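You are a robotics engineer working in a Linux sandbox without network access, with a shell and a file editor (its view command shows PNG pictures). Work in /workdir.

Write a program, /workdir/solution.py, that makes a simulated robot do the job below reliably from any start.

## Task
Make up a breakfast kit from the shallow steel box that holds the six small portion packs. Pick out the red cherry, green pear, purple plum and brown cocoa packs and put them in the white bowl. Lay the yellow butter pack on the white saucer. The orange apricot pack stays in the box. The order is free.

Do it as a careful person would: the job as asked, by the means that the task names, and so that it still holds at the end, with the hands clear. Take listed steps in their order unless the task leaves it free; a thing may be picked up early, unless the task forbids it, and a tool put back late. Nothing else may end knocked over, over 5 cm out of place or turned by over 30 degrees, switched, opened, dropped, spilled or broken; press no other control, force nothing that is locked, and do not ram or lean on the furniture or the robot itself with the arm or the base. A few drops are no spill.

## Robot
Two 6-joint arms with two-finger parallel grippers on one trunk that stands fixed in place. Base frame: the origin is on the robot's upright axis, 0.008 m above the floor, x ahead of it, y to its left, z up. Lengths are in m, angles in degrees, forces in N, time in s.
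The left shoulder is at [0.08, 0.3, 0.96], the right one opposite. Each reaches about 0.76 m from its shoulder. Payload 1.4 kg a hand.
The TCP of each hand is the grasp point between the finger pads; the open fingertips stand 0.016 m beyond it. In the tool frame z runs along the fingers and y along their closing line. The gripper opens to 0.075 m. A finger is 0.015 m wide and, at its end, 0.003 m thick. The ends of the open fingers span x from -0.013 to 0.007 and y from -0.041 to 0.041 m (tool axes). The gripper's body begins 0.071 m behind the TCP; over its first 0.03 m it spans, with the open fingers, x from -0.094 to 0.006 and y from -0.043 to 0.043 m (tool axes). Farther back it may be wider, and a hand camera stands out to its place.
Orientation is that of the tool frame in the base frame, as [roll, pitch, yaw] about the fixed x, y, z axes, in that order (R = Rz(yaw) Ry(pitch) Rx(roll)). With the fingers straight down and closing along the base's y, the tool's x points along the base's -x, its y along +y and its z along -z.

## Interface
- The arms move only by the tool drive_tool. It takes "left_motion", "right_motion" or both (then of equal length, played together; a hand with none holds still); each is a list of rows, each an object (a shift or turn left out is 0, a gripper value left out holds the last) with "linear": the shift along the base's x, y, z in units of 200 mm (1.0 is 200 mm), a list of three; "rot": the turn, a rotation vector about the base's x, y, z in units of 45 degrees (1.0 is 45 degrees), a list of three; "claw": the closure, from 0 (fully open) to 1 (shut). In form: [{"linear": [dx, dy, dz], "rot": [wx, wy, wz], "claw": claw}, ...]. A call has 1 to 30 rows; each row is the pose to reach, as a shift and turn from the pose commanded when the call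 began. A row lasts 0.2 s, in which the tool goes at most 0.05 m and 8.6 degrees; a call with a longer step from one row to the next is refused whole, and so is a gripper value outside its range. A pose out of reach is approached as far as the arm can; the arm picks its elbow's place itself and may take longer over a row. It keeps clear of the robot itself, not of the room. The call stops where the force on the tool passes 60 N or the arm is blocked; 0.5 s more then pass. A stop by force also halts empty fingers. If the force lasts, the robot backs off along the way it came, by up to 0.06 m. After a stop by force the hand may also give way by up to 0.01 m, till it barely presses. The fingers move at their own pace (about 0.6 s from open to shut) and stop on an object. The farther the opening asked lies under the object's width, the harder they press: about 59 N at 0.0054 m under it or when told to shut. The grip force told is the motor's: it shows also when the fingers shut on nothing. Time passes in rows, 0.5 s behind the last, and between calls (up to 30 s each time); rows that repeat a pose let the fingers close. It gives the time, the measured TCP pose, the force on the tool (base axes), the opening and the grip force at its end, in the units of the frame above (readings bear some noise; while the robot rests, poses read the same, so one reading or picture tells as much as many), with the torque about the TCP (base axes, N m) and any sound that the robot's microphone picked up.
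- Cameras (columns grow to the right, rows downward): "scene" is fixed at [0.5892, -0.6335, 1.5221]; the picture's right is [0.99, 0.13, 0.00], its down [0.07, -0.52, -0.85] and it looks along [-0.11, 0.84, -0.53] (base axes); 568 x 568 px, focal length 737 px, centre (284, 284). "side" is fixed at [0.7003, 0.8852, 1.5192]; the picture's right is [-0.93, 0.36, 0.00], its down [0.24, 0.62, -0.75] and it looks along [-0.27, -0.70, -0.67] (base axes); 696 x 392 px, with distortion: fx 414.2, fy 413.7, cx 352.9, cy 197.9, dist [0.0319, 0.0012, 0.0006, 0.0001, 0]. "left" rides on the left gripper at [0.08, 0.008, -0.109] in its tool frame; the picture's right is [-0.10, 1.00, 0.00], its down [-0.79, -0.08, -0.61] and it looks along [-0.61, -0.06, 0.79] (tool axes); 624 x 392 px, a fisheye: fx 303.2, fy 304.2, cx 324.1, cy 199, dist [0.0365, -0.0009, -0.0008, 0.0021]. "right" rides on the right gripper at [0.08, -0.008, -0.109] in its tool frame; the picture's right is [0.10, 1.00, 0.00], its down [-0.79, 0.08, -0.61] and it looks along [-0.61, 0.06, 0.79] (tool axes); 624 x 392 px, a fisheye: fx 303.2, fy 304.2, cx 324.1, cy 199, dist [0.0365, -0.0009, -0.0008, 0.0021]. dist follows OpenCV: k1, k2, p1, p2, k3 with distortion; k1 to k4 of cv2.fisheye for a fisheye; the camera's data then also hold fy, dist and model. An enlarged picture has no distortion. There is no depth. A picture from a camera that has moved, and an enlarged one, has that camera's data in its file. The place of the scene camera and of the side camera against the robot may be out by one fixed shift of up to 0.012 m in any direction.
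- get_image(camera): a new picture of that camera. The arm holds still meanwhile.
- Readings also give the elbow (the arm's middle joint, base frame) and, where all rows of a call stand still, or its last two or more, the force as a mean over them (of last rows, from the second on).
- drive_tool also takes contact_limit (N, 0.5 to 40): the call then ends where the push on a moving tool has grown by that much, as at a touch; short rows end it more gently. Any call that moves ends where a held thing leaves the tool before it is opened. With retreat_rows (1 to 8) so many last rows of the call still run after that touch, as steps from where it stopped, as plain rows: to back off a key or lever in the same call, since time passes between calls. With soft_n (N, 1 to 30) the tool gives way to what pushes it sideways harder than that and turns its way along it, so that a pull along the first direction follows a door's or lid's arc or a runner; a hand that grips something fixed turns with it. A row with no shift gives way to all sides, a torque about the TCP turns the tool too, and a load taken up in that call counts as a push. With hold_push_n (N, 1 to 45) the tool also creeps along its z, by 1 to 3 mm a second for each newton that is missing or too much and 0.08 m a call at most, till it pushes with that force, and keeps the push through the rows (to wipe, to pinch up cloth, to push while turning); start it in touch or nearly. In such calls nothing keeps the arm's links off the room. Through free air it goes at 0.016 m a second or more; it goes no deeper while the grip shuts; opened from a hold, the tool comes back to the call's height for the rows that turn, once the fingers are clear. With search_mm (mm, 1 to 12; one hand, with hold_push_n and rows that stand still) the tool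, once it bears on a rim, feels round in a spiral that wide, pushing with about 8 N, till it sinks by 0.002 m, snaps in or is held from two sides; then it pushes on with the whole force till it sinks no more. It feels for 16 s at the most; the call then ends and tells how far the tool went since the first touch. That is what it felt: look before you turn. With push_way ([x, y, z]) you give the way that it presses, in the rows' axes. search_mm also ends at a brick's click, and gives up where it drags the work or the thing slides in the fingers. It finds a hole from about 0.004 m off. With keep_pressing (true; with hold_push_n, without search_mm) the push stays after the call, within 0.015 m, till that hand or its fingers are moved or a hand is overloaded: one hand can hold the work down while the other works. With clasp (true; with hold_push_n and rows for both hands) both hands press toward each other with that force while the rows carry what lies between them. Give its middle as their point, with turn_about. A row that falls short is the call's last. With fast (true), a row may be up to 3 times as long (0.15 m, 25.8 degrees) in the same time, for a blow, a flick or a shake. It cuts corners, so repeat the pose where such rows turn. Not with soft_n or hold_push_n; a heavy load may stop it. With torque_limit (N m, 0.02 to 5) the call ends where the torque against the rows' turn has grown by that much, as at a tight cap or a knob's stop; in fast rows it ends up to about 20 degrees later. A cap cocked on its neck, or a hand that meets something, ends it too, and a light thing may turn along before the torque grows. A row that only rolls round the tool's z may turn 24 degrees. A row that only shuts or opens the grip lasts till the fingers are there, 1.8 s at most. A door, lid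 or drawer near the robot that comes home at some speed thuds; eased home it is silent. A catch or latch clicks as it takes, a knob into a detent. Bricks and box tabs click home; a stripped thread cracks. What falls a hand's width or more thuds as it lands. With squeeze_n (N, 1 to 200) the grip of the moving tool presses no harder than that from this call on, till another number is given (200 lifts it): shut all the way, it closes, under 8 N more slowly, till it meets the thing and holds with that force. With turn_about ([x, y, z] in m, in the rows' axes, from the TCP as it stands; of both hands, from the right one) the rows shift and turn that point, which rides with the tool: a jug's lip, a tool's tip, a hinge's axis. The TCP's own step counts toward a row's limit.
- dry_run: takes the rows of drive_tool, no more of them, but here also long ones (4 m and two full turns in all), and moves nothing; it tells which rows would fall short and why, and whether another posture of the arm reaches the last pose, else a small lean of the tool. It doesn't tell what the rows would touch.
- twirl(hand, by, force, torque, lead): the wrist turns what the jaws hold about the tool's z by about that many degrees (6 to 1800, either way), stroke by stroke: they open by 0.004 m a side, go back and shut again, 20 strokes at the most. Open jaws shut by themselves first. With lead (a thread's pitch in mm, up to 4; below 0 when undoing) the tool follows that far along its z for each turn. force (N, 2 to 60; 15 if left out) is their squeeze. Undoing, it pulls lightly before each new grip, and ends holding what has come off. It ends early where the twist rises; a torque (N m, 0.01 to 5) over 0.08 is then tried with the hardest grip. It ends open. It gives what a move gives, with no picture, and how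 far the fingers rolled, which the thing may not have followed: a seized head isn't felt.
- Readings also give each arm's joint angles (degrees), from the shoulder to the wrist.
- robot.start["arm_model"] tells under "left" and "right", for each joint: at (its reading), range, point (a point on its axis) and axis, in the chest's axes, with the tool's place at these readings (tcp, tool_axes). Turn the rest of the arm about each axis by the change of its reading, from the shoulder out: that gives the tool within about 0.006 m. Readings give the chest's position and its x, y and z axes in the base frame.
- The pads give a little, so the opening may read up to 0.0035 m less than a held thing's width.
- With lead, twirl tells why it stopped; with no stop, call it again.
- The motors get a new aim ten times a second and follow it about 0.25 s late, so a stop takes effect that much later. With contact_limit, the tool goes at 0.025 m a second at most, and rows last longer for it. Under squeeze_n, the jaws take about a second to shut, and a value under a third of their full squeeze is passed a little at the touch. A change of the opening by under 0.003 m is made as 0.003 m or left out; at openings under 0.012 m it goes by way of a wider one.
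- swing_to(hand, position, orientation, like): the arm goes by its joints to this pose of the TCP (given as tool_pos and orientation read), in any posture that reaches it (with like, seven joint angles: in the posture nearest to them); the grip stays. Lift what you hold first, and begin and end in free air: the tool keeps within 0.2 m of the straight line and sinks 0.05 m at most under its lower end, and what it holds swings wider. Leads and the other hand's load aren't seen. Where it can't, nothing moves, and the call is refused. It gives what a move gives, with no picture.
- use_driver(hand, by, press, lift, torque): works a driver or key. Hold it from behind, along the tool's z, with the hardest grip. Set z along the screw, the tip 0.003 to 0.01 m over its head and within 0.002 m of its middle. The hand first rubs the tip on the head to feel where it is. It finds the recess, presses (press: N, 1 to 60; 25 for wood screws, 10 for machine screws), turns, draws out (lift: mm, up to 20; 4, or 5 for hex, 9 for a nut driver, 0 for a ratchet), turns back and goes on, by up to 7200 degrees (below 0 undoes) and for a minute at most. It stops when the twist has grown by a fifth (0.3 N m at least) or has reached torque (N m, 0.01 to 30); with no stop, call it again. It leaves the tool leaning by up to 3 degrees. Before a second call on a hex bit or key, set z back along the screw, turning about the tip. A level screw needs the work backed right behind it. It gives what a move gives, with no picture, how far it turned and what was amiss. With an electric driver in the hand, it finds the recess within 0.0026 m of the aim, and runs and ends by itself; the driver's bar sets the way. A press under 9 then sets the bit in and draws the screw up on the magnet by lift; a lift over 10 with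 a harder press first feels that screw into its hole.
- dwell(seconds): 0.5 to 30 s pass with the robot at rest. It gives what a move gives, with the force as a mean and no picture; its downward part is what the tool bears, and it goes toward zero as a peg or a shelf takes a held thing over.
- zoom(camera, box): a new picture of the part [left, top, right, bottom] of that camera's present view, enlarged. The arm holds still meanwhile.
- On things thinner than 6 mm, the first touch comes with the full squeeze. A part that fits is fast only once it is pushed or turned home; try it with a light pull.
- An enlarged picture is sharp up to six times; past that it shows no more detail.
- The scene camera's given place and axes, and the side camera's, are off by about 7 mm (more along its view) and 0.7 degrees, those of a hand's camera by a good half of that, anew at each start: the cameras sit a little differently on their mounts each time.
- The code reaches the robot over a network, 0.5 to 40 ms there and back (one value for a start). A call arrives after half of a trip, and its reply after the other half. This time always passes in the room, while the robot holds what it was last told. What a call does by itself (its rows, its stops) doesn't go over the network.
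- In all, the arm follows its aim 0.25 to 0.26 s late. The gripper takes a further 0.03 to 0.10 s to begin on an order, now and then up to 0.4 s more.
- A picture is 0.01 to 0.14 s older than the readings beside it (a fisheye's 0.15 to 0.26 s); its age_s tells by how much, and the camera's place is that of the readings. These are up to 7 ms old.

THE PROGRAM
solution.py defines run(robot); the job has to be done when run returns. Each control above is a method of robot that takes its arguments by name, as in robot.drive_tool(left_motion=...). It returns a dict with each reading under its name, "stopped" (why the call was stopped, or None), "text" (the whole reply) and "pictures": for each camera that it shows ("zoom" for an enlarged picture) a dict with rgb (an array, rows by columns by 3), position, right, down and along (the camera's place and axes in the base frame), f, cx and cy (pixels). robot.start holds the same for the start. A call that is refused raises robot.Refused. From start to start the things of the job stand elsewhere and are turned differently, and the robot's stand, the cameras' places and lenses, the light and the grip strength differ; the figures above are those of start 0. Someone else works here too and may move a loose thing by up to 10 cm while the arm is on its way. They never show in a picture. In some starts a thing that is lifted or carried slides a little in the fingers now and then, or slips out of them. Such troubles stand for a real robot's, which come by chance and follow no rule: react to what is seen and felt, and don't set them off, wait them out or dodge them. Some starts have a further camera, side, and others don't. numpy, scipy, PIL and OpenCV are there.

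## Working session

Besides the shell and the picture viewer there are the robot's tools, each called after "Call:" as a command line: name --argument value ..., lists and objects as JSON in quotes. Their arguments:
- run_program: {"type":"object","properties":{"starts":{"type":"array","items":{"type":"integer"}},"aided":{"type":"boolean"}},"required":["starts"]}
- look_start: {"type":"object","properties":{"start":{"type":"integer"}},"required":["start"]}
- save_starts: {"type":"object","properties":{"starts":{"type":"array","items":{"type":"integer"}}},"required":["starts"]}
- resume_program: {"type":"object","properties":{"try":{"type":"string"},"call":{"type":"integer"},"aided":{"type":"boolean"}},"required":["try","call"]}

Start 0 reads:
t: 0.0
left_tool_pos: [0.3936, 0.2979, 0.8901]
left_orientation: [-179.7, -0.8, 179.4]
left_wrist_force: [-0.9, -0.5, 0.1]
left_moment: [0.03, -0.02, -0.05]
left_grip_width: 0.075
left_gripper_force: 0.1
left_joint angles: [0.3, 26.4, 0.0, 92.6, 61.7, 89.7, -0.3]
left_elbow: [0.1978, 0.2989, 1.1961]
right_tool_pos: [0.3974, -0.2983, 0.8842]
right_orientation: [179.6, 0.1, -179.7]
right_wrist_force: [-0.2, 0.8, -0.4]
right_moment: [0.0, -0.01, 0.0]
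right_grip_width: 0.075
right_gripper_force: 0.0
right_joint angles: [0.1, 26.8, 0.0, 93.3, 59.8, 89.6, -0.2]
right_elbow: [0.199, -0.2999, 1.1961]
chest position: [-0.0, -0.0002, 0.9601]
chest axes: [[1.0, 0.0, 0.0], [0.0, 1.0, 0.0], [0.0, 0.0, 1.0]]
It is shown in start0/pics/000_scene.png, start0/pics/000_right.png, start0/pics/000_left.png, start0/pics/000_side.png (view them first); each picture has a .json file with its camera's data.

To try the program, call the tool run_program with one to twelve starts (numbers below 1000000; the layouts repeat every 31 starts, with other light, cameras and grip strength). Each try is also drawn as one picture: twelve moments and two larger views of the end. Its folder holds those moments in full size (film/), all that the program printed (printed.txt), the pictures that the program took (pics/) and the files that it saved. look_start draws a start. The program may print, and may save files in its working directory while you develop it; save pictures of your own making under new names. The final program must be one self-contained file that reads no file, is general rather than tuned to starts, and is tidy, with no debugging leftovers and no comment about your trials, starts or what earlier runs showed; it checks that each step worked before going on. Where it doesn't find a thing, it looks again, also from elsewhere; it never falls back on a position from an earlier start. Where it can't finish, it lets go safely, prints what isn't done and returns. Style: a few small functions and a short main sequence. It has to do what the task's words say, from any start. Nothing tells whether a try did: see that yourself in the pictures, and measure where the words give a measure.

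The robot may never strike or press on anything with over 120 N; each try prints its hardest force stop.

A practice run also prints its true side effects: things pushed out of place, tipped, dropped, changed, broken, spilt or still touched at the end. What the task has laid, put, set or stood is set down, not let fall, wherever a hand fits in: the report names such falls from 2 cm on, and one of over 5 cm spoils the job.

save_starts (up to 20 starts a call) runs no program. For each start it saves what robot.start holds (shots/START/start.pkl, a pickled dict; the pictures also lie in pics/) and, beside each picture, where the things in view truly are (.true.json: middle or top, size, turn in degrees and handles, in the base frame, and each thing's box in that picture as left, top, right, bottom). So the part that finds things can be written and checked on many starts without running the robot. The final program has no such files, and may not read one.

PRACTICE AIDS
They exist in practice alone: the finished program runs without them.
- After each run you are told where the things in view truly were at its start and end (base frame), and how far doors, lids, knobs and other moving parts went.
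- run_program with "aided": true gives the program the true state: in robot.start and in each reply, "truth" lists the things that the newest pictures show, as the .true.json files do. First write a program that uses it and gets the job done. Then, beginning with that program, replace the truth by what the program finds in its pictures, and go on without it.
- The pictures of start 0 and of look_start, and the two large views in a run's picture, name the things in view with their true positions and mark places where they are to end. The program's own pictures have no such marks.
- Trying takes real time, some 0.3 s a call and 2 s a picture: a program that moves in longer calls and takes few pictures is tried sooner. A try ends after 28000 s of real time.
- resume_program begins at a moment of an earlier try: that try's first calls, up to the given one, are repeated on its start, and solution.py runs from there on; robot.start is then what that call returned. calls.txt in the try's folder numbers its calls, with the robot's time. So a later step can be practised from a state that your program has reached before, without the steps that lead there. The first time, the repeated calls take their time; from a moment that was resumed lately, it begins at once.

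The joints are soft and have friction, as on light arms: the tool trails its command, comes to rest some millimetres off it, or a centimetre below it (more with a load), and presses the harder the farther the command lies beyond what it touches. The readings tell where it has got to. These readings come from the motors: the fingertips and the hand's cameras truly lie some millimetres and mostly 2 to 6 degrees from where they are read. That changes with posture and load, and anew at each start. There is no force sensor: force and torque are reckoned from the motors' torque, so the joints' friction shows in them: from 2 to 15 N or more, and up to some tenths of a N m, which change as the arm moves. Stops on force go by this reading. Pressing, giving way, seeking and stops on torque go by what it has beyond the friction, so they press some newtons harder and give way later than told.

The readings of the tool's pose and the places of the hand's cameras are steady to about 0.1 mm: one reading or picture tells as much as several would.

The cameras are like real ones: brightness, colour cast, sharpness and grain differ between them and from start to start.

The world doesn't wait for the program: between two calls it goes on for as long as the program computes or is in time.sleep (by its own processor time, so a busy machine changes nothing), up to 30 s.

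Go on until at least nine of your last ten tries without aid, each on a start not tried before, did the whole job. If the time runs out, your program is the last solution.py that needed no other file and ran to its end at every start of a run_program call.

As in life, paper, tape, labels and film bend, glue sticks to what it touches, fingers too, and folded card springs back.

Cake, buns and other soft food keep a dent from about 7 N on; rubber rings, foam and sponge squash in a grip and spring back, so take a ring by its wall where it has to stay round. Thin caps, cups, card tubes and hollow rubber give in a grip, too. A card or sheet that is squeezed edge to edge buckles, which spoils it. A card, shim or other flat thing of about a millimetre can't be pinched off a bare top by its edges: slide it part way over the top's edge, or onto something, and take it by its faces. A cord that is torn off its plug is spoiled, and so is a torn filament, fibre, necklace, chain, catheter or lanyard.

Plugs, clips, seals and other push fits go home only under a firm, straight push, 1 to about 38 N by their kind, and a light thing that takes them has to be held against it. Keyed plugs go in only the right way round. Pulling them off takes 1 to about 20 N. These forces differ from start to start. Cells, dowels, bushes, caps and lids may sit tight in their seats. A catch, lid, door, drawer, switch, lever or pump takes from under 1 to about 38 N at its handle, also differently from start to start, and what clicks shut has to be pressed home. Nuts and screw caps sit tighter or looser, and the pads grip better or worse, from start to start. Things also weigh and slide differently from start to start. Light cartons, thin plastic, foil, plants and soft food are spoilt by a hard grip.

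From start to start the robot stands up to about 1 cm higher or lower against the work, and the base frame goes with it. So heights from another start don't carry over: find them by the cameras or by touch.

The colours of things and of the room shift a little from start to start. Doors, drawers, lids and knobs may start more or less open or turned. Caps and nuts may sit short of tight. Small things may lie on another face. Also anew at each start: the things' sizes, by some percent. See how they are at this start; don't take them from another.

```bash
cd /workdir; ls -laR . | head -50; cat start0/pics/*.json; nproc; free -g
```

```text
.:
total 16
drwxr-xr-x  4 agent agent 4096 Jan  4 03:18 .
drwxr-xr-x 22 root  root  4096 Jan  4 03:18 ..
drwxr-xr-x  2 agent agent 4096 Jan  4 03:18 pics
drwxr-xr-x  3 agent agent 4096 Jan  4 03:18 start0

./pics:
total 8
drwxr-xr-x 2 agent agent 4096 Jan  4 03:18 .
drwxr-xr-x 4 agent agent 4096 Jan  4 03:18 ..

./start0:
total 12
drwxr-xr-x 3 agent agent 4096 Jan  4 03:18 .
drwxr-xr-x 4 agent agent 4096 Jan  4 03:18 ..
drwxr-xr-x 2 agent agent 4096 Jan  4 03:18 pics

./start0/pics:
total 1568
drwxr-xr-x 2 agent agent   4096 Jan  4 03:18 .
drwxr-xr-x 3 agent agent   4096 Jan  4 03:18 ..
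-rw-r--r-- 1 agent agent    277 Jan  1  1970 000_left.json
-rw-r--r-- 1 agent agent 374712 Jan  1  1970 000_left.png
-rw-r--r-- 1 agent agent    276 Jan  1  1970 000_right.json
-rw-r--r-- 1 agent agent 304353 Jan  1  1970 000_right.png
-rw-r--r-- 1 agent agent    197 Jan  1  1970 000_scene.json
-rw-r--r-- 1 agent agent 457606 Jan  1  1970 000_scene.png
-rw-r--r-- 1 agent agent    275 Jan  1  1970 000_side.json
-rw-r--r-- 1 agent agent 438263 Jan  1  1970 000_side.png
{"position": [0.3156, 0.3071, 1.0009], "right": [0.1072, 0.9942, -0.0055], "down": [0.7947, -0.0824, 0.6014], "along": [0.5974, -0.0689, -0.7989], "f": 303.2, "cx": 324.1, "cy": 199.0, "fy": 304.2, "dist": [0.0365, -0.0009, -0.0008, 0.0021], "model": "fisheye", "age_s": 0.227}{"position": [0.3179, -0.3081, 0.9933], "right": [-0.1033, 0.9946, 0.0065], "down": [0.7861, 0.0777, 0.6131], "along": [0.6093, 0.0685, -0.7899], "f": 303.2, "cx": 324.1, "cy": 199.0, "fy": 304.2, "dist": [0.0365, -0.0009, -0.0008, 0.0021], "model": "fisheye", "age_s": 0.224}{"position": [0.5892, -0.6335, 1.5221], "right": [0.9912, 0.132, 0.0], "down": [0.0694, -0.5207, -0.8509], "along": [-0.1124, 0.8435, -0.5253], "f": 736.8, "cx": 284.0, "cy": 284.0, "age_s": 0.045}{"position": [0.7003, 0.8852, 1.5192], "right": [-0.9336, 0.3584, 0.0], "down": [0.2385, 0.6213, -0.7464], "along": [-0.2675, -0.6968, -0.6655], "f": 414.2, "cx": 352.9, "cy": 197.9, "fy": 413.7, "dist": [0.0319, 0.0012, 0.0006, 0.0001, 0], "model": "radial", "age_s": 0.074}2
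               total        used        free      shared  buff/cache   available
Mem:               3           0           3           0           0           3
Swap:              0           0           0
```

View /workdir/start0/pics/000_scene.png

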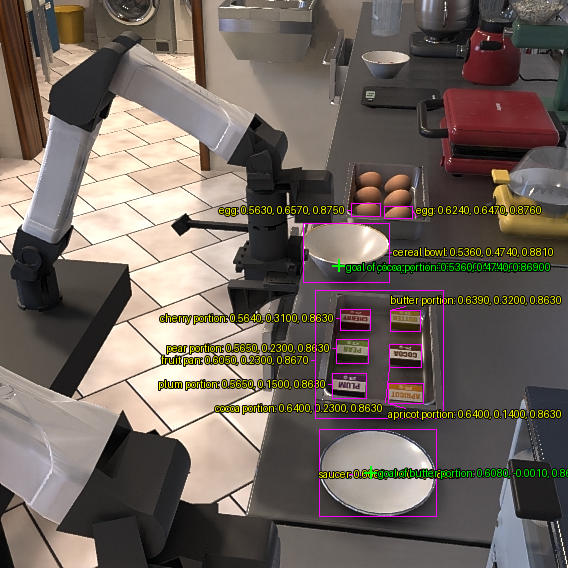

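View /workdir/start0/pics/000_right.png

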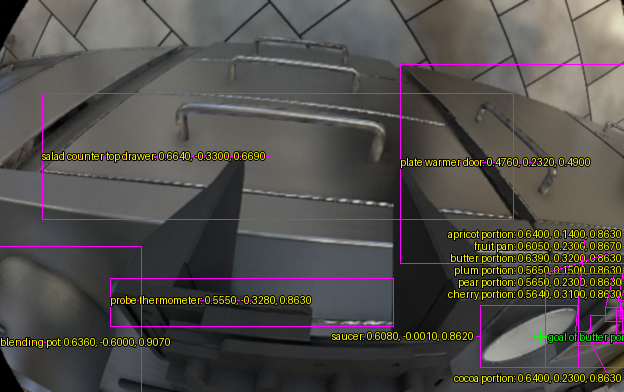

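View /workdir/start0/pics/000_left.png

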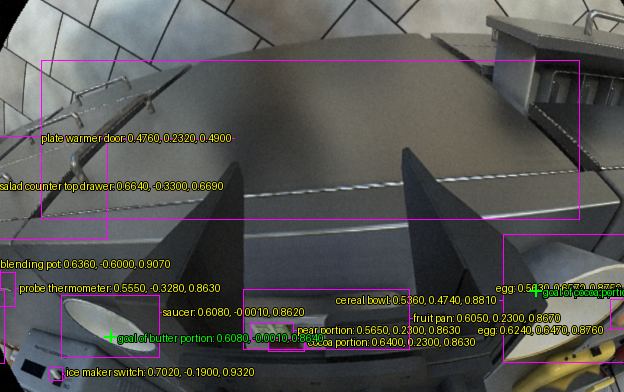

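View /workdir/start0/pics/000_side.png

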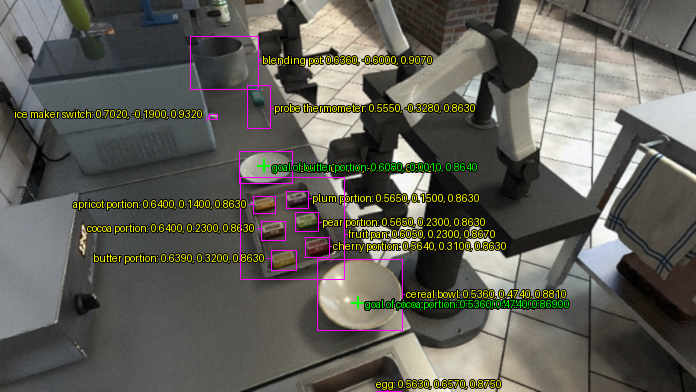

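Call:
save_starts --starts '[0,1,2,3,4,5,6,7,8,9,10,11,12,13,14,15,16,17,18,19]'

```text
shots/0: start.pkl, pics/000_scene.true.json, pics/000_right.true.json, pics/000_left.true.json, pics/000_side.true.json
shots/1: start.pkl, pics/000_scene.true.json, pics/000_right.true.json, pics/000_left.true.json, pics/000_side.true.json
shots/2: start.pkl, pics/000_scene.true.json, pics/000_right.true.json, pics/000_left.true.json, pics/000_side.true.json
shots/3: start.pkl, pics/000_scene.true.json, pics/000_right.true.json, pics/000_left.true.json, pics/000_side.true.json
shots/4: start.pkl, pics/000_scene.true.json, pics/000_right.true.json, pics/000_left.true.json, pics/000_side.true.json
shots/5: start.pkl, pics/000_scene.true.json, pics/000_right.true.json, pics/000_left.true.json, pics/000_side.true.json
shots/6: start.pkl, pics/000_scene.true.json, pics/000_right.true.json, pics/000_left.true.json, pics/000_side.true.json
shots/7: start.pkl, pics/000_scene.true.json, pics/000_right.true.json, pics/000_left.true.json, pics/000_side.true.json
shots/8: start.pkl, pics/000_scene.true.json, pics/000_right.true.json, pics/000_left.true.json, pics/000_side.true.json
shots/9: start.pkl, pics/000_scene.true.json, pics/000_right.true.json, pics/000_left.true.json, pics/000_side.true.json
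shots/10: start.pkl, pics/000_scene.true.json, pics/000_right.true.json, pics/000_left.true.json, pics/000_side.true.json
shots/11: start.pkl, pics/000_scene.true.json, pics/000_right.true.json, pics/000_left.true.json, pics/000_side.true.json
shots/12: start.pkl, pics/000_scene.true.json, pics/000_right.true.json, pics/000_left.true.json, pics/000_side.true.json
shots/13: start.pkl, pics/000_scene.true.json, pics/000_right.true.json, pics/000_left.true.json, pics/000_side.true.json
shots/14: start.pkl, pics/000_scene.true.json, pics/000_right.true.json, pics/000_left.true.json, pics/000_side.true.json
shots/15: start.pkl, pics/000_scene.true.json, pics/000_right.true.json, pics/000_left.true.json, pics/000_side.true.json
shots/16: start.pkl, pics/000_scene.true.json, pics/000_right.true.json, pics/000_left.true.json, pics/000_side.true.json
shots/17: start.pkl, pics/000_scene.true.json, pics/000_right.true.json, pics/000_left.true.json, pics/000_side.true.json
shots/18: start.pkl, pics/000_scene.true.json, pics/000_right.true.json, pics/000_left.true.json, pics/000_side.true.json
shots/19: start.pkl, pics/000_scene.true.json, pics/000_right.true.json, pics/000_left.true.json, pics/000_side.true.json
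```

```bash
cd /workdir; ls shots/0 shots/0/pics; cat shots/0/pics/000_scene.true.json; echo; cat shots/0/pics/000_side.true.json; python3 -c "
import pickle
d=pickle.load(open('shots/0/start.pkl','rb'))
for k,v in d.items():
    if k=='pictures':
        for c,p in v.items(): print(c,{a:(b if a!='rgb' else b.shape) for a,b in p.items()})
    else: print(k,v)
"; python3 -V; pip list 2>/dev/null
```

```text
shots/0:
pics
start.pkl

shots/0/pics:
000_left.json
000_left.png
000_left.true.json
000_right.json
000_right.png
000_right.true.json
000_scene.json
000_scene.png
000_scene.true.json
000_side.json
000_side.png
000_side.true.json
{"time_s": 0.0, "things": [{"name": "cherry portion", "centre": [0.564, 0.31, 0.863], "size": [0.044, 0.033, 0.014], "yaw": -180.0, "tilt": 0, "foot_top_z": [0.856, 0.87], "box": [340, 309, 370, 330]}, {"name": "cereal bowl", "centre": [0.536, 0.474, 0.881], "size": [0.148, 0.141, 0.058], "yaw": -155.0, "tilt": 0, "foot_top_z": [0.852, 0.91], "box": [303, 223, 389, 282]}, {"name": "pear portion", "centre": [0.565, 0.23, 0.863], "size": [0.044, 0.033, 0.014], "yaw": -180.0, "tilt": 0, "foot_top_z": [0.856, 0.87], "box": [336, 339, 368, 363]}, {"name": "plum portion", "centre": [0.565, 0.15, 0.863], "size": [0.044, 0.033, 0.014], "yaw": -180.0, "tilt": 0, "foot_top_z": [0.856, 0.87], "box": [332, 373, 366, 398]}, {"name": "cocoa portion", "centre": [0.64, 0.23, 0.863], "size": [0.044, 0.033, 0.014], "yaw": -180.0, "tilt": 0, "foot_top_z": [0.856, 0.87], "box": [389, 344, 421, 367]}, {"name": "butter portion", "centre": [0.639, 0.32, 0.863], "size": [0.044, 0.033, 0.014], "yaw": -180.0, "tilt": 0, "foot_top_z": [0.856, 0.87], "box": [390, 310, 420, 331]}, {"name": "saucer", "centre": [0.608, -0.001, 0.862], "size": [0.136, 0.129, 0.019], "yaw":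 -7.0, "tilt": 0, "foot_top_z": [0.852, 0.871], "box": [319, 429, 436, 516]}, {"name": "probe thermometer", "centre": [0.555, -0.328, 0.863], "size": [0.275, 0.036, 0.022], "yaw": -90.0, "tilt": 0, "foot_top_z": [0.852, 0.874]}, {"name": "fruit pan", "centre": [0.605, 0.23, 0.867], "size": [0.265, 0.162, 0.03], "yaw": -90.0, "tilt": 0, "foot_top_z": [0.852, 0.882], "box": [315, 290, 443, 418]}, {"name": "apricot portion", "centre": [0.64, 0.14, 0.863], "size": [0.044, 0.033, 0.014], "yaw": -180.0, "tilt": 0, "foot_top_z": [0.856, 0.87], "box": [388, 383, 423, 403]}, {"name": "ice maker switch", "centre": [0.702, -0.19, 0.932], "handles": [[0.697, -0.19, 0.931]], "moves": "turns", "axis": [0.0, 1.0, 0.0], "pivot": [0.713, -0.19, 0.937], "now": -0.0, "shut_open": [0.0, 44.0]}, {"name": "salad counter top drawer", "centre": [0.664, -0.33, 0.669], "handles": [[0.433, -0.331, 0.725]], "moves": "slides", "axis": [-1.0, 0.0, 0.0], "now": 0.0, "shut_open": [0.0, 0.46]}, {"name": "blending pot", "centre": [0.636, -0.6, 0.907], "size": [0.276, 0.178, 0.11], "yaw": -180.0, "tilt": 0, "foot_top_z": [0.852, 0.962]}, {"name": "egg", "centre": [0.563, 0.657, 0.875], "size": [0.057, 0.043, 0.043], "yaw": -175.0, "tilt": 28, "foot_top_z": [0.842, 0.909], "box": [351, 203, 380, 216]}, {"name": "plate warmer door", "centre": [0.476, 0.232, 0.49], "handles": [[0.432, -0.014, 0.646]], "moves": "turns", "axis": [0.0, 0.0, -1.0], "pivot": [0.464, 0.525, -0.008], "now": 0.0, "shut_open": [0.0, 100.0]}, {"name": "egg", "centre": [0.624, 0.647, 0.876], "size": [0.057, 0.043, 0.043], "yaw": 180.0, "tilt": 23, "foot_top_z": [0.844, 0.908], "box": [384, 206, 412, 218]}]}
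{"time_s": 0.0, "things": [{"name": "cherry portion", "centre": [0.564, 0.31, 0.863], "size": [0.044, 0.033, 0.014], "yaw": -180.0, "tilt": 0, "foot_top_z": [0.856, 0.87], "box": [305, 237, 329, 257]}, {"name": "cereal bowl", "centre": [0.536, 0.474, 0.881], "size": [0.148, 0.141, 0.058], "yaw": -155.0, "tilt": 0, "foot_top_z": [0.852, 0.91], "box": [317, 259, 402, 330]}, {"name": "pear portion", "centre": [0.565, 0.23, 0.863], "size": [0.044, 0.033, 0.014], "yaw": -180.0, "tilt": 0, "foot_top_z": [0.856, 0.87], "box": [295, 212, 318, 231]}, {"name": "plum portion", "centre": [0.565, 0.15, 0.863], "size": [0.044, 0.033, 0.014], "yaw": -180.0, "tilt": 0, "foot_top_z": [0.856, 0.87], "box": [286, 191, 308, 208]}, {"name": "cocoa portion", "centre": [0.64, 0.23, 0.863], "size": [0.044, 0.033, 0.014], "yaw": -180.0, "tilt": 0, "foot_top_z": [0.856, 0.87], "box": [261, 221, 285, 240]}, {"name": "butter portion", "centre": [0.639, 0.32, 0.863], "size": [0.044, 0.033, 0.014], "yaw": -180.0, "tilt": 0, "foot_top_z": [0.856, 0.87], "box": [271, 250, 296, 270]}, {"name": "saucer", "centre": [0.608, -0.001, 0.862], "size": [0.136, 0.129, 0.019], "yaw": -7.0, "tilt": 0, "foot_top_z": [0.852, 0.871], "box": [239, 151, 292, 183]}, {"name": "probe thermometer", "centre": [0.555, -0.328, 0.863], "size": [0.275, 0.036, 0.022], "yaw": -90.0, "tilt": 0, "foot_top_z": [0.852, 0.874], "box": [247, 85, 270, 128]}, {"name": "fruit pan", "centre": [0.605, 0.23, 0.867], "size": [0.265, 0.162, 0.03], "yaw": -90.0, "tilt": 0, "foot_top_z": [0.852, 0.882], "box": [240, 177, 344, 279]}, {"name": "apricot portion", "centre": [0.64, 0.14, 0.863], "size": [0.044, 0.033, 0.014], "yaw": -180.0, "tilt": 0, "foot_top_z": [0.856, 0.87], "box": [253, 196, 275, 213]}, {"name": "ice maker switch", "centre": [0.702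, -0.19, 0.932], "handles": [[0.697, -0.19, 0.931]], "moves": "turns", "axis": [0.0, 1.0, 0.0], "pivot": [0.713, -0.19, 0.937], "now": -0.0, "shut_open": [0.0, 44.0], "box": [209, 114, 217, 119]}, {"name": "salad counter top drawer", "centre": [0.664, -0.33, 0.669], "handles": [[0.433, -0.331, 0.725]], "moves": "slides", "axis": [-1.0, 0.0, 0.0], "now": 0.0, "shut_open": [0.0, 0.46]}, {"name": "blending pot", "centre": [0.636, -0.6, 0.907], "size": [0.276, 0.178, 0.11], "yaw": -180.0, "tilt": 0, "foot_top_z": [0.852, 0.962], "box": [190, 36, 258, 89]}, {"name": "egg", "centre": [0.563, 0.657, 0.875], "size": [0.057, 0.043, 0.043], "yaw": -175.0, "tilt": 28, "foot_top_z": [0.842, 0.909], "box": [376, 391, 401, 396]}, {"name": "plate warmer door", "centre": [0.476, 0.232, 0.49], "handles": [[0.432, -0.014, 0.646]], "moves": "turns", "axis": [0.0, 0.0, -1.0], "pivot": [0.464, 0.525, -0.008], "now": 0.0, "shut_open": [0.0, 100.0]}, {"name": "egg", "centre": [0.624, 0.647, 0.876], "size": [0.057, 0.043, 0.043], "yaw": 180.0, "tilt": 23, "foot_top_z": [0.844, 0.908]}]}stopped None
text t: 0.0
left_tool_pos: [0.3936, 0.2979, 0.8901]
left_orientation: [-179.7, -0.8, 179.4]
left_wrist_force: [-0.9, -0.5, 0.1]
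left_moment: [0.03, -0.02, -0.05]
left_grip_width: 0.075
left_gripper_force: 0.1
left_joint angles: [0.3, 26.4, 0.0, 92.6, 61.7, 89.7, -0.3]
left_elbow: [0.1978, 0.2989, 1.1961]
right_tool_pos: [0.3974, -0.2983, 0.8842]
right_orientation: [179.6, 0.1, -179.7]
right_wrist_force: [-0.2, 0.8, -0.4]
right_moment: [0.0, -0.01, 0.0]
right_grip_width: 0.075
right_gripper_force: 0.0
right_joint angles: [0.1, 26.8, 0.0, 93.3, 59.8, 89.6, -0.2]
right_elbow: [0.199, -0.2999, 1.1961]
chest position: [-0.0, -0.0002, 0.9601]
chest axes: [[1.0, 0.0, 0.0], [0.0, 1.0, 0.0], [0.0, 0.0, 1.0]]
t 0.0
left_tool_pos [0.3936, 0.2979, 0.8901]
left_orientation [-179.7, -0.8, 179.4]
left_wrist_force [-0.9, -0.5, 0.1]
left_moment [0.03, -0.02, -0.05]
left_grip_width 0.075
left_gripper_force 0.1
left_joint angles [0.3, 26.4, 0.0, 92.6, 61.7, 89.7, -0.3]
left_elbow [0.1978, 0.2989, 1.1961]
right_tool_pos [0.3974, -0.2983, 0.8842]
right_orientation [179.6, 0.1, -179.7]
right_wrist_force [-0.2, 0.8, -0.4]
right_moment [0.0, -0.01, 0.0]
right_grip_width 0.075
right_gripper_force 0.0
right_joint angles [0.1, 26.8, 0.0, 93.3, 59.8, 89.6, -0.2]
right_elbow [0.199, -0.2999, 1.1961]
chest position [-0.0, -0.0002, 0.9601]
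chest axes [[1.0, 0.0, 0.0], [0.0, 1.0, 0.0], [0.0, 0.0, 1.0]]
scene {'position': array([ 0.5892, -0.6335,  1.5221]), 'right': array([0.9912, 0.132 , 0.    ]), 'down': array([ 0.0694, -0.5207, -0.8509]), 'along': array([-0.1124,  0.8435, -0.5253]), 'f': 736.8, 'cx': 284.0, 'cy': 284.0, 'age_s': 0.045, 'rgb': (568, 568, 3)}
right {'position': array([ 0.3179, -0.3081,  0.9933]), 'right': array([-0.1033,  0.9946,  0.0065]), 'down': array([0.7861, 0.0777, 0.6131]), 'along': array([ 0.6093,  0.0685, -0.7899]), 'f': 303.2, 'cx': 324.1, 'cy': 199.0, 'fy': 304.2, 'dist': array([ 0.0365, -0.0009, -0.0008,  0.0021]), 'model': 'fisheye', 'age_s': 0.224, 'rgb': (392, 624, 3)}
left {'position': array([0.3156, 0.3071, 1.0009]), 'right': array([ 0.1072,  0.9942, -0.0055]), 'down': array([ 0.7947, -0.0824,  0.6014]), 'along': array([ 0.5974, -0.0689, -0.7989]), 'f': 303.2, 'cx': 324.1, 'cy': 199.0, 'fy': 304.2, 'dist': array([ 0.0365, -0.0009, -0.0008,  0.0021]), 'model': 'fisheye', 'age_s': 0.227, 'rgb': (392, 624, 3)}
side {'position': array([0.7003, 0.8852, 1.5192]), 'right': array([-0.9336,  0.3584,  0.    ]), 'down': array([ 0.2385,  0.6213, -0.7464]), 'along': array([-0.2675, -0.6968, -0.6655]), 'f': 414.2, 'cx': 352.9, 'cy': 197.9, 'fy': 413.7, 'dist': array([0.0319, 0.0012, 0.0006, 0.0001, 0.    ]), 'model': 'radial', 'age_s': 0.074, 'rgb': (392, 696, 3)}
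arm_model {'left': {'at': [0.27, 26.45, 0.0, 92.61, 61.72, 89.74, -0.3], 'range': [[-148.0, 173.0], [-88.0, 118.0], [0.0, 0.0], [2.0, 175.0], [-88.0, 88.0], [2.0, 178.0], [-118.0, 118.0]], 'point': [[0.06, 0.3, -0.0409], [0.08, 0.2999, 0.0], [0.08, 0.2999, 0.0], [0.1976, 0.2993, 0.2364], [0.4409, 0.2982, 0.1698], [0.4794, 0.2981, 0.0953], [0.4394, 0.2981, 0.0606]], 'axis': [[0.0, 0.0, -1.0], [0.0046, 1.0, 0.0], [0.0, 0.0, 0.0], [0.0046, 1.0, 0.0], [0.0046, 1.0, 0.0], [0.9999, -0.0046, -0.0135], [0.0135, 0.0044, 0.9999]], 'slides': [False, False, False, False, False, False, False], 'tcp': [0.3936, 0.2979, -0.0698], 'tool_axes': [[-0.9999, 0.0099, 0.0135], [0.0098, 0.9999, -0.0045], [-0.0135, -0.0044, -0.9999]]}, 'right': {'at': [0.12, 26.81, 0.0, 93.33, 59.8, 89.62, -0.22], 'range': [[-148.0, 173.0], [-88.0, 118.0], [0.0, 0.0], [2.0, 175.0], [-88.0, 88.0], [2.0, 178.0], [-118.0, 118.0]], 'point': [[0.06, -0.3, -0.0409], [0.08, -0.2999, 0.0], [0.08, -0.2999, 0.0], [0.1991, -0.2997, 0.2356], [0.4411, -0.2991, 0.1645], [0.4806, -0.2991, 0.0905], [0.4412, -0.2989, 0.0552]], 'axis': [[0.0, 0.0, 1.0], [-0.0022, 1.0, 0.0], [0.0, 0.0, 0.0], [-0.0022, 1.0, 0.0], [-0.0022, 1.0, 0.0], [-1.0, -0.0022, -0.001], [0.001, 0.0066, -1.0]], 'slides': [False, False, False, False, False, False, False], 'tcp': [0.3973, -0.2983, -0.0758], 'tool_axes': [[-1.0, -0.006, -0.0011], [-0.006, 1.0, 0.0066], [0.001, 0.0066, -1.0]]}}
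Python 3.13.15
```

```bash
cd /workdir; mkdir -p my; python3 -c "
import pickle,numpy as np,cv2
ims=[]
for s in range(20):
    d=pickle.load(open(f'shots/{s}/start.pkl','rb'))
    im=d['pictures']['scene']['rgb'].copy()
    print(s,im.shape,list(d['pictures']),d['pictures']['scene']['position'],d['pictures']['scene']['f'],d['left_tool_pos'],d['right_tool_pos'])
    im=cv2.resize(im,(500,500))
    cv2.putText(im,str(s),(10,30),0,1,(255,255,0),2)
    ims.append(im)
for k in range(2):
    a=ims[k*10:k*10+10]+[ims[0]*0]*2
    m=np.vstack([np.hstack(a[i*4:i*4+4]) for i in range(3)])
    cv2.imwrite(f'my/m{k}.png',m[...,::-1])
"
```

```text
0 (568, 568, 3) ['scene', 'right', 'left', 'side'] [ 0.5892 -0.6335  1.5221] 736.8 [0.3936, 0.2979, 0.8901] [0.3974, -0.2983, 0.8842]
1 (568, 568, 3) ['scene', 'right', 'left', 'side'] [ 0.2922 -0.57    1.6166] 509.5 [0.399, 0.2992, 0.885] [0.3964, -0.3034, 0.8841]
2 (568, 568, 3) ['scene', 'right', 'left', 'side'] [0.6328 0.7058 1.7332] 576.2 [0.3965, 0.2979, 0.8849] [0.3974, -0.3029, 0.8839]
3 (568, 568, 3) ['scene', 'right', 'left', 'side'] [0.5508 1.0147 1.5771] 654.8 [0.1892, 0.6278, 0.8826] [0.3983, -0.301, 0.8842]
4 (568, 568, 3) ['scene', 'right', 'left', 'side'] [0.3164 0.9841 1.569 ] 780.3 [0.2117, 0.6193, 0.8831] [0.3968, -0.2997, 0.8844]
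5 (568, 568, 3) ['scene', 'right', 'left', 'side'] [ 0.6202 -0.4426  1.7899] 720.7 [0.2003, 0.6231, 0.8832] [0.3979, -0.3007, 0.8845]
6 (568, 568, 3) ['scene', 'right', 'left', 'side'] [-0.0926  0.5032  1.7666] 576.2 [0.1965, 0.6212, 0.8765] [0.3988, -0.2972, 0.8844]
7 (568, 568, 3) ['scene', 'right', 'left', 'side'] [0.7038 1.2089 1.6656] 780.3 [0.3975, 0.2995, 0.885] [0.3955, -0.3008, 0.884]
8 (568, 568, 3) ['scene', 'right', 'left', 'side'] [0.9852 0.3037 1.7852] 714.1 [0.3982, 0.3005, 0.8854] [0.3978, -0.303, 0.8844]
9 (568, 568, 3) ['scene', 'right', 'left', 'side'] [0.4154 1.1028 1.7006] 780.3 [0.3966, 0.2969, 0.8856] [0.3975, -0.2971, 0.8843]
10 (568, 568, 3) ['scene', 'right', 'left', 'side'] [0.9026 0.5653 1.8407] 670.1 [0.2092, 0.6194, 0.882] [0.3984, -0.2975, 0.8843]
11 (568, 568, 3) ['scene', 'right', 'left', 'side'] [1.0135 0.4953 1.7593] 714.3 [0.3974, 0.2973, 0.8858] [0.3976, -0.2986, 0.8841]
12 (568, 568, 3) ['scene', 'right', 'left', 'side'] [-0.0314  0.8289  1.8315] 516.0 [0.1881, 0.627, 0.8825] [0.3973, -0.3, 0.8842]
13 (568, 568, 3) ['scene', 'right', 'left', 'side'] [0.0546 0.9724 2.07  ] 780.3 [0.1893, 0.6272, 0.8829] [0.3978, -0.3026, 0.8845]
14 (568, 568, 3) ['scene', 'right', 'left', 'side'] [0.6214 0.8177 1.549 ] 650.6 [0.3979, 0.3012, 0.8852] [0.3971, -0.3029, 0.884]
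15 (568, 568, 3) ['scene', 'right', 'left', 'side'] [ 0.3896 -0.6509  1.5921] 780.3 [0.2126, 0.6192, 0.8813] [0.3981, -0.2984, 0.8842]
16 (568, 568, 3) ['scene', 'right', 'left', 'side'] [-0.1386  0.8862  1.9793] 762.8 [0.2134, 0.6175, 0.8819] [0.3952, -0.2999, 0.8842]
17 (568, 568, 3) ['scene', 'right', 'left', 'side'] [0.6792 1.0649 1.9162] 780.3 [0.3979, 0.3029, 0.8856] [0.3962, -0.3013, 0.8841]
18 (568, 568, 3) ['scene', 'right', 'left', 'side'] [ 0.2342 -0.5169  1.6326] 496.6 [0.3974, 0.2997, 0.8855] [0.3988, -0.3002, 0.8844]
19 (568, 568, 3) ['scene', 'right', 'left', 'side'] [0.341  0.757  2.0529] 780.3 [0.3961, 0.2976, 0.8874] [0.3986, -0.2999, 0.8845]
```

View /workdir/my/m0.png

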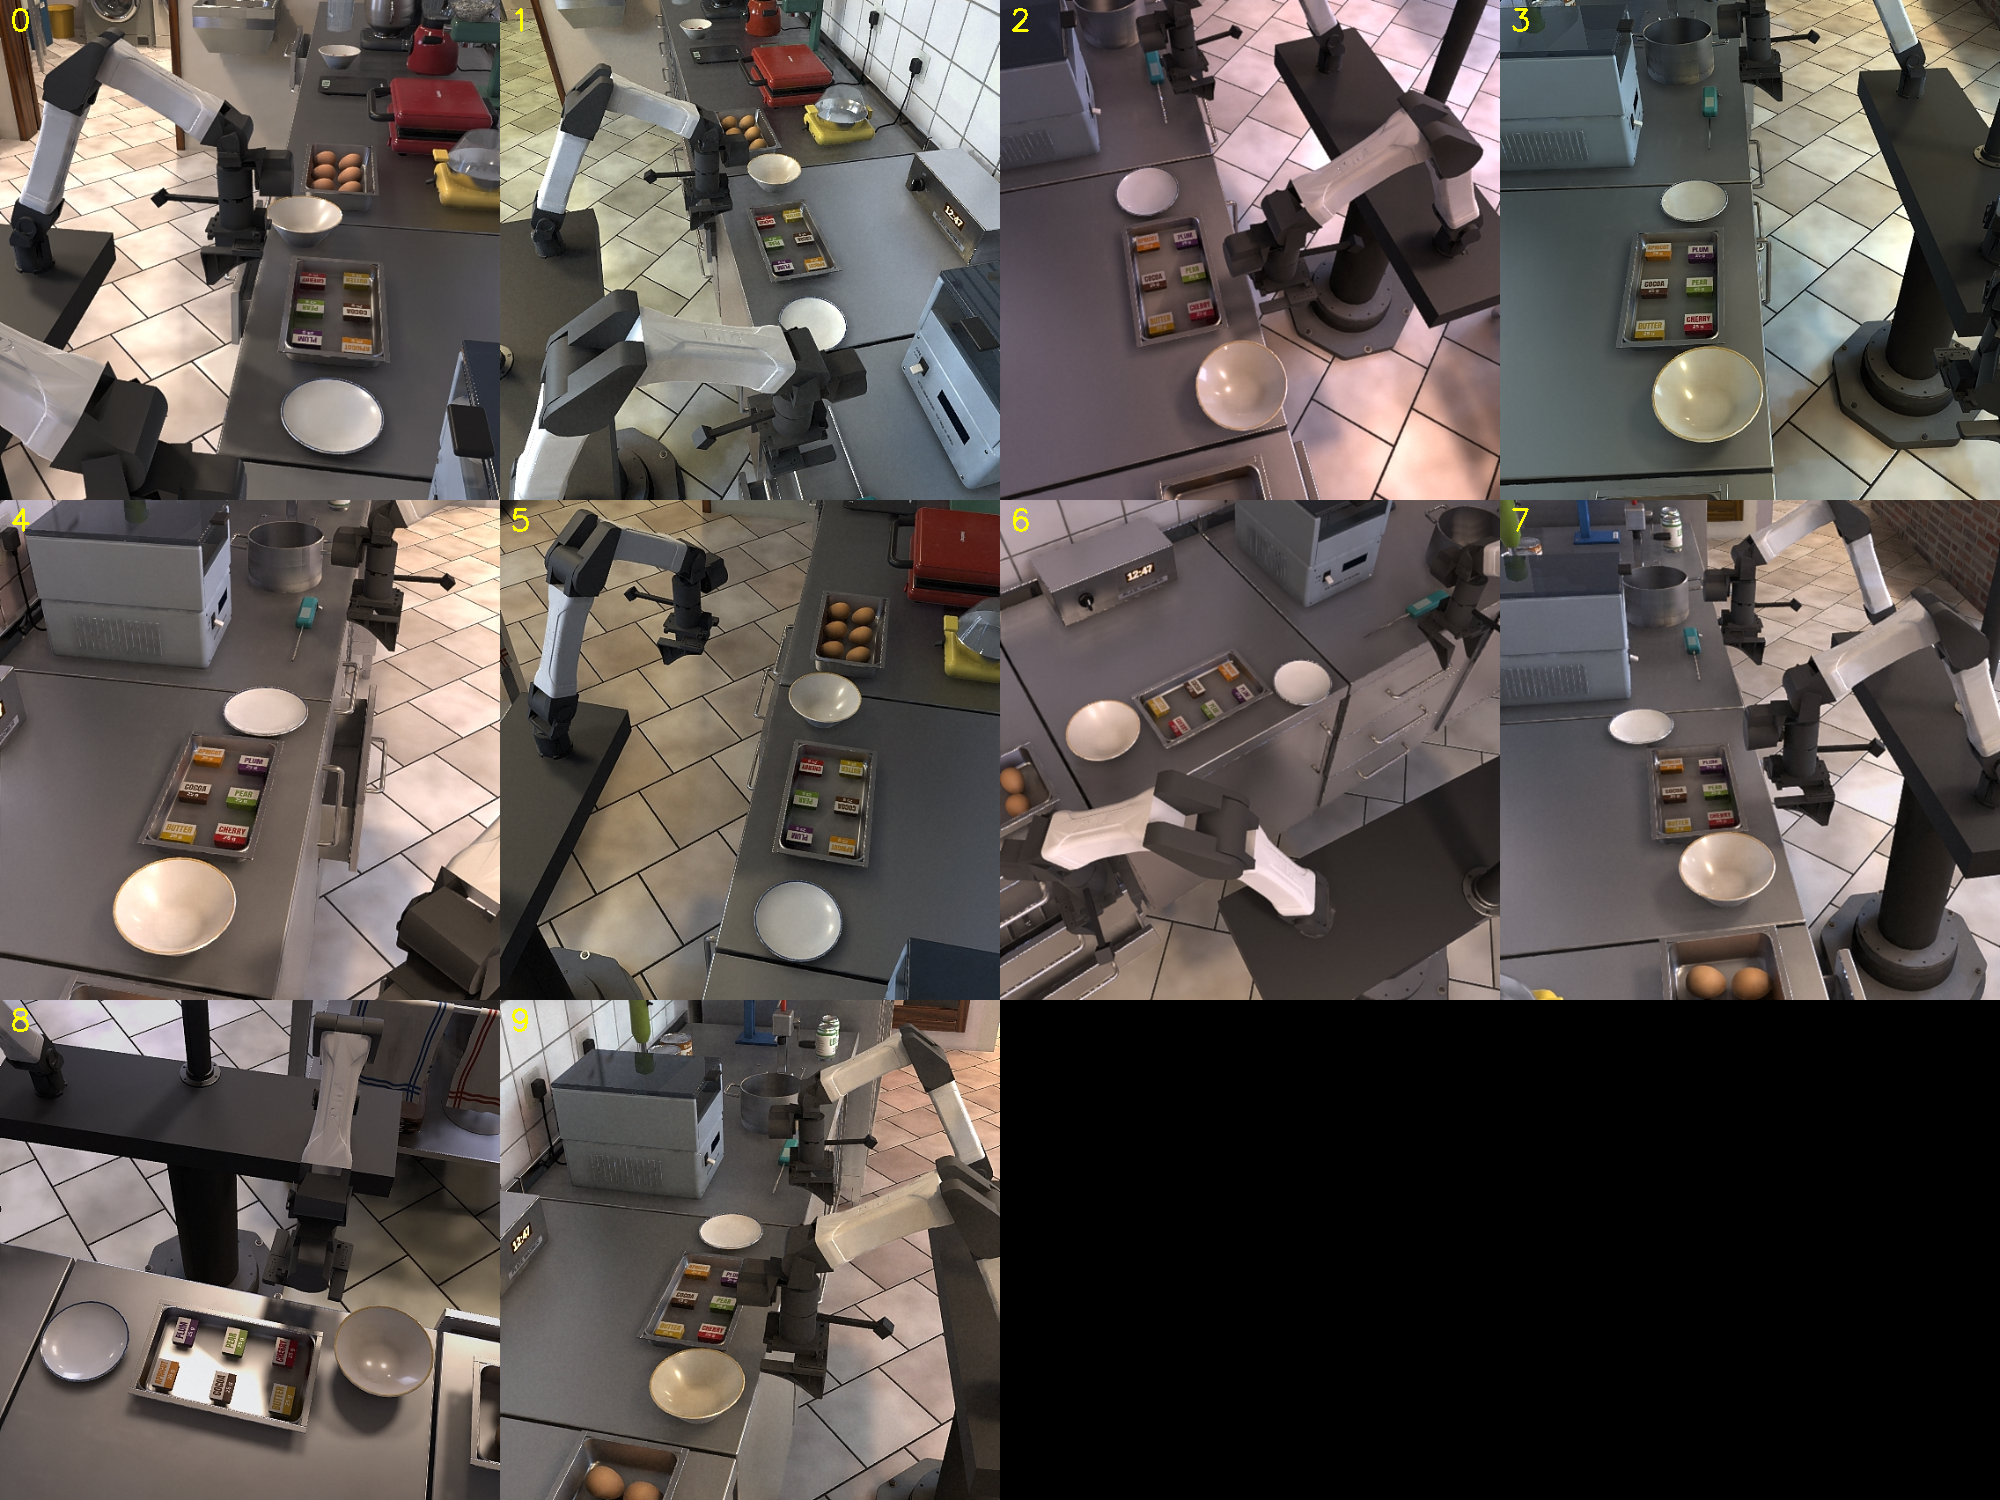

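View /workdir/my/m1.png

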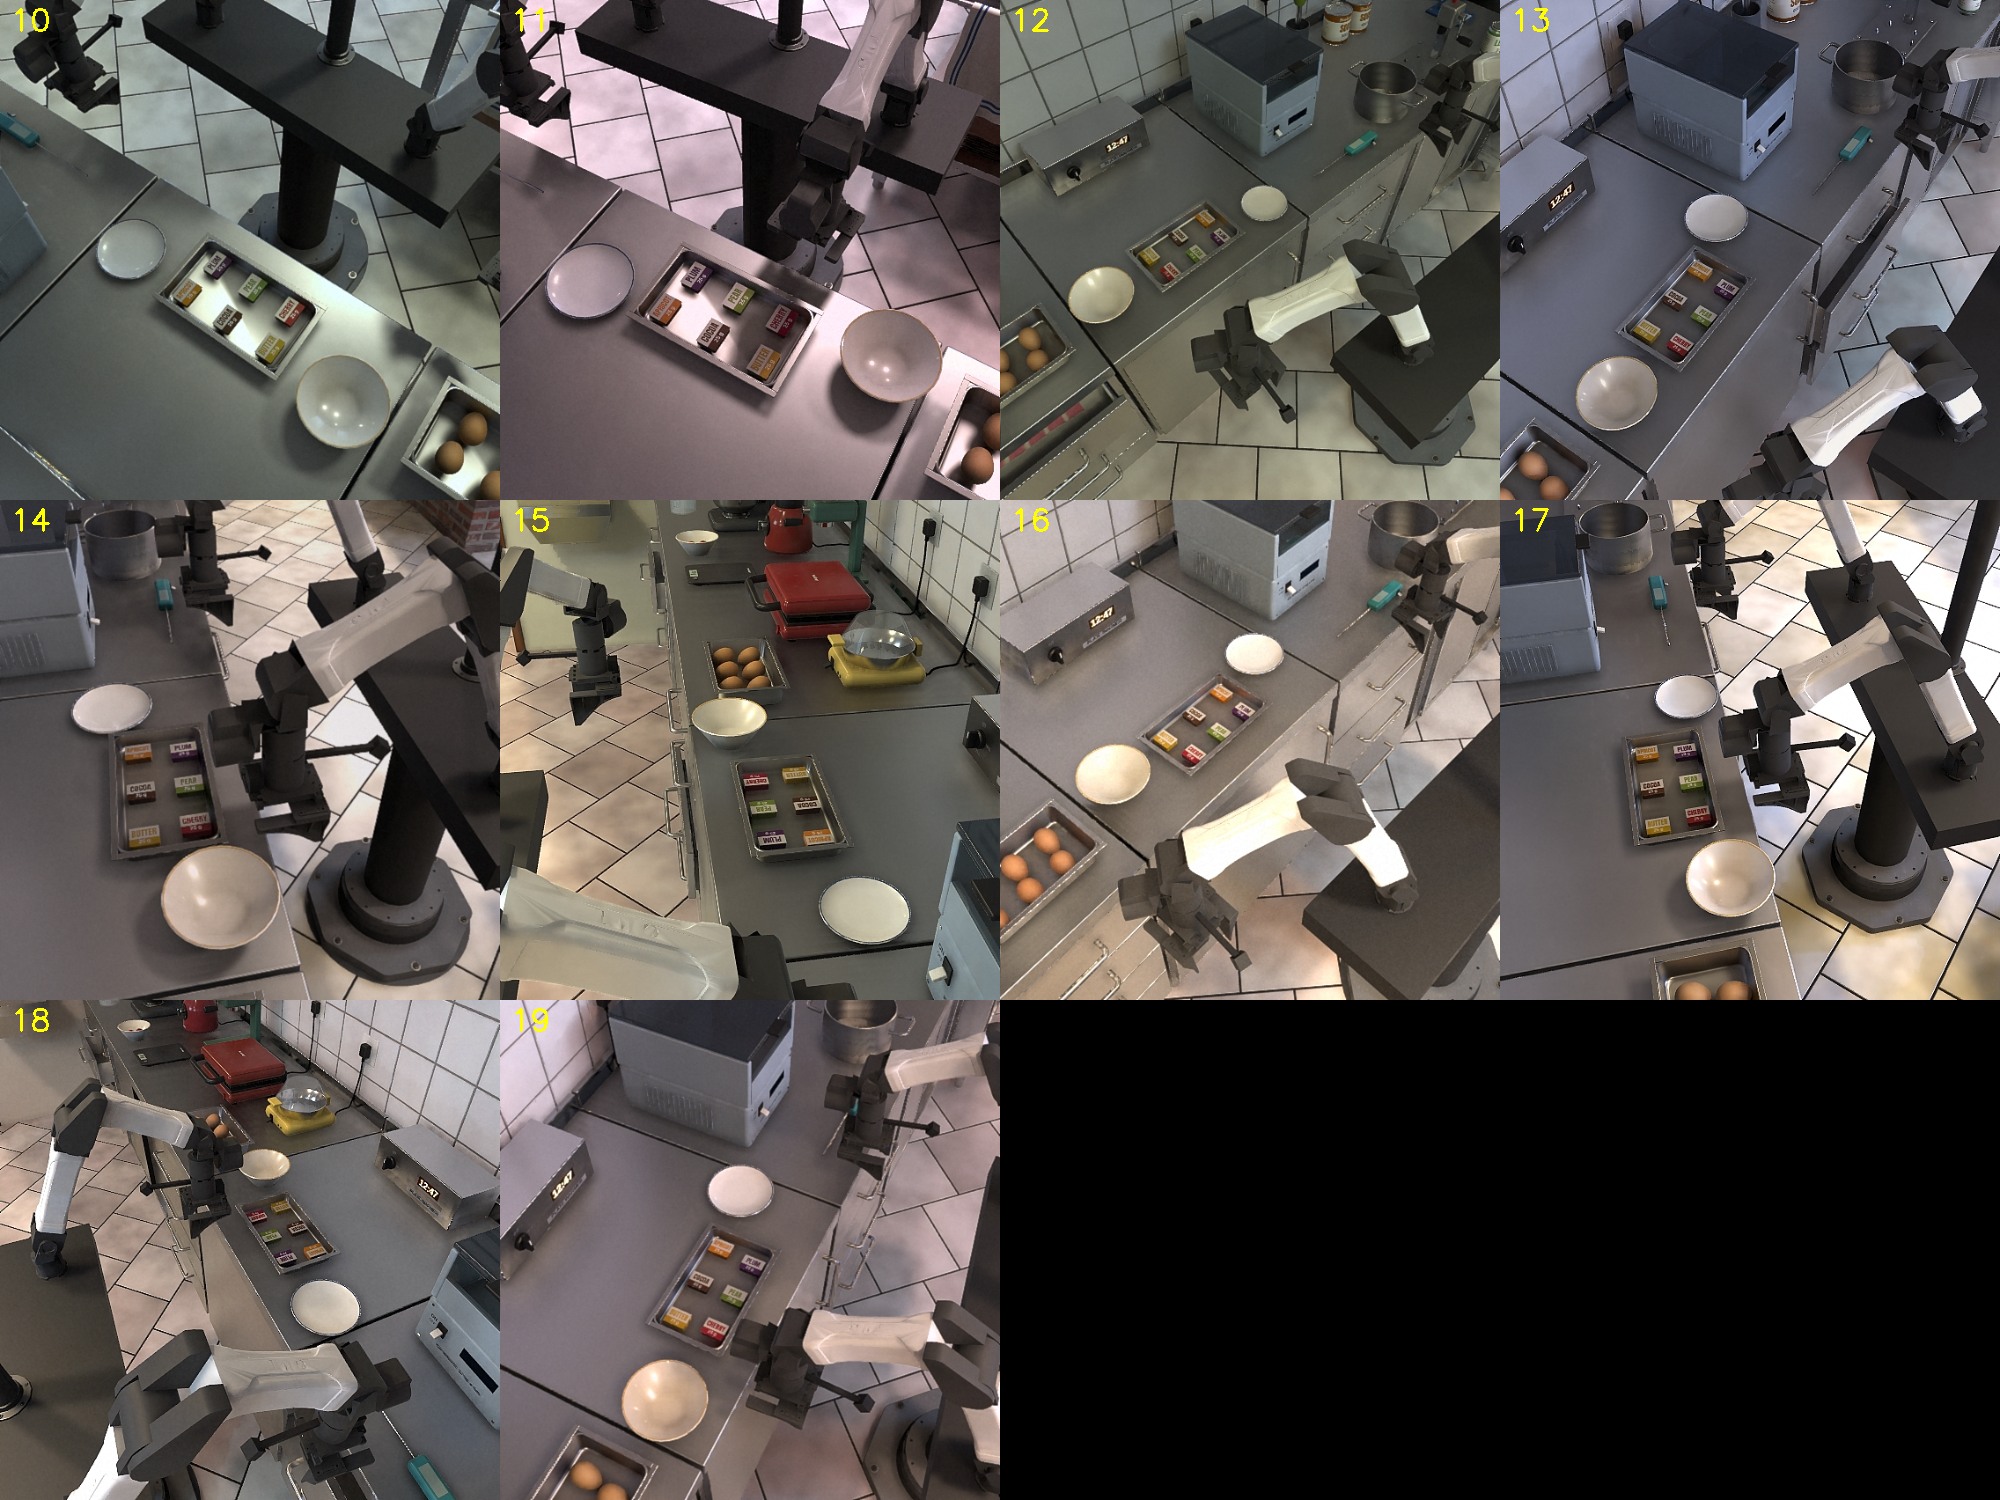

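```bash
cd /workdir; cat > my/truth.py <<'E'
import json,glob
def truth(s):
    T={}
    for f in glob.glob(f'/workdir/shots/{s}/pics/*.true.json'):
        for t in json.load(open(f))['things']: T[t['name']]=t
    return T
if __name__=='__main__':
  for s in range(20):
    T=truth(s)
    print(s,' | '.join(f"{n[:4]} {T[n]['centre']} {T[n]['size']} {T[n]['yaw']:.0f}" for n in ['fruit pan','cereal bowl','saucer']))
    print('   ',' | '.join(f"{n[:3]} {T[n+' portion']['centre'][:2]} {T[n+' portion']['yaw']:.0f}" for n in ['cherry','pear','plum','butter','cocoa','apricot']), T['cherry portion']['size'],T['plum portion']['size'],T['plum portion']['foot_top_z'])
E
python3 my/truth.py
```

```text
0 frui [0.605, 0.23, 0.867] [0.265, 0.162, 0.03] -90 | cere [0.536, 0.474, 0.881] [0.148, 0.141, 0.058] -155 | sauc [0.608, -0.001, 0.862] [0.136, 0.129, 0.019] -7
    che [0.564, 0.31] -180 | pea [0.565, 0.23] -180 | plu [0.565, 0.15] -180 | but [0.639, 0.32] -180 | coc [0.64, 0.23] -180 | apr [0.64, 0.14] -180 [0.044, 0.033, 0.014] [0.044, 0.033, 0.014] [0.856, 0.87]
1 frui [0.613, 0.158, 0.871] [0.265, 0.162, 0.03] -94 | cere [0.655, 0.403, 0.885] [0.148, 0.141, 0.058] 75 | sauc [0.574, -0.086, 0.866] [0.138, 0.131, 0.019] 80
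    che [0.578, 0.24] 176 | pea [0.573, 0.16] 176 | plu [0.568, 0.08] 176 | but [0.654, 0.245] 176 | coc [0.648, 0.156] 176 | apr [0.642, 0.066] 176 [0.044, 0.033, 0.015] [0.044, 0.033, 0.015] [0.86, 0.875]
2 frui [0.616, 0.201, 0.882] [0.265, 0.162, 0.03] -96 | cere [0.562, 0.453, 0.897] [0.148, 0.141, 0.058] -83 | sauc [0.613, -0.023, 0.877] [0.135, 0.128, 0.019] -98
    che [0.584, 0.285] 174 | pea [0.576, 0.205] 174 | plu [0.568, 0.126] 174 | but [0.66, 0.287] 174 | coc [0.651, 0.198] 174 | apr [0.642, 0.108] 174 [0.044, 0.034, 0.014] [0.044, 0.034, 0.014] [0.871, 0.886]Traceback (most recent call last):
  File "/workdir/my/truth.py", line 10, in <module>
    print(s,' | '.join(f"{n[:4]} {T[n]['centre']} {T[n]['size']} {T[n]['yaw']:.0f}" for n in ['fruit pan','cereal bowl','saucer']))
            ~~~~~~~~~~^^^^^^^^^^^^^^^^^^^^^^^^^^^^^^^^^^^^^^^^^^^^^^^^^^^^^^^^^^^^^^^^^^^^^^^^^^^^^^^^^^^^^^^^^^^^^^^^^^^^^^^^^^^^
  File "/workdir/my/truth.py", line 10, in <genexpr>
    print(s,' | '.join(f"{n[:4]} {T[n]['centre']} {T[n]['size']} {T[n]['yaw']:.0f}" for n in ['fruit pan','cereal bowl','saucer']))
                                  ~^^^
KeyError: 'fruit pan'
```

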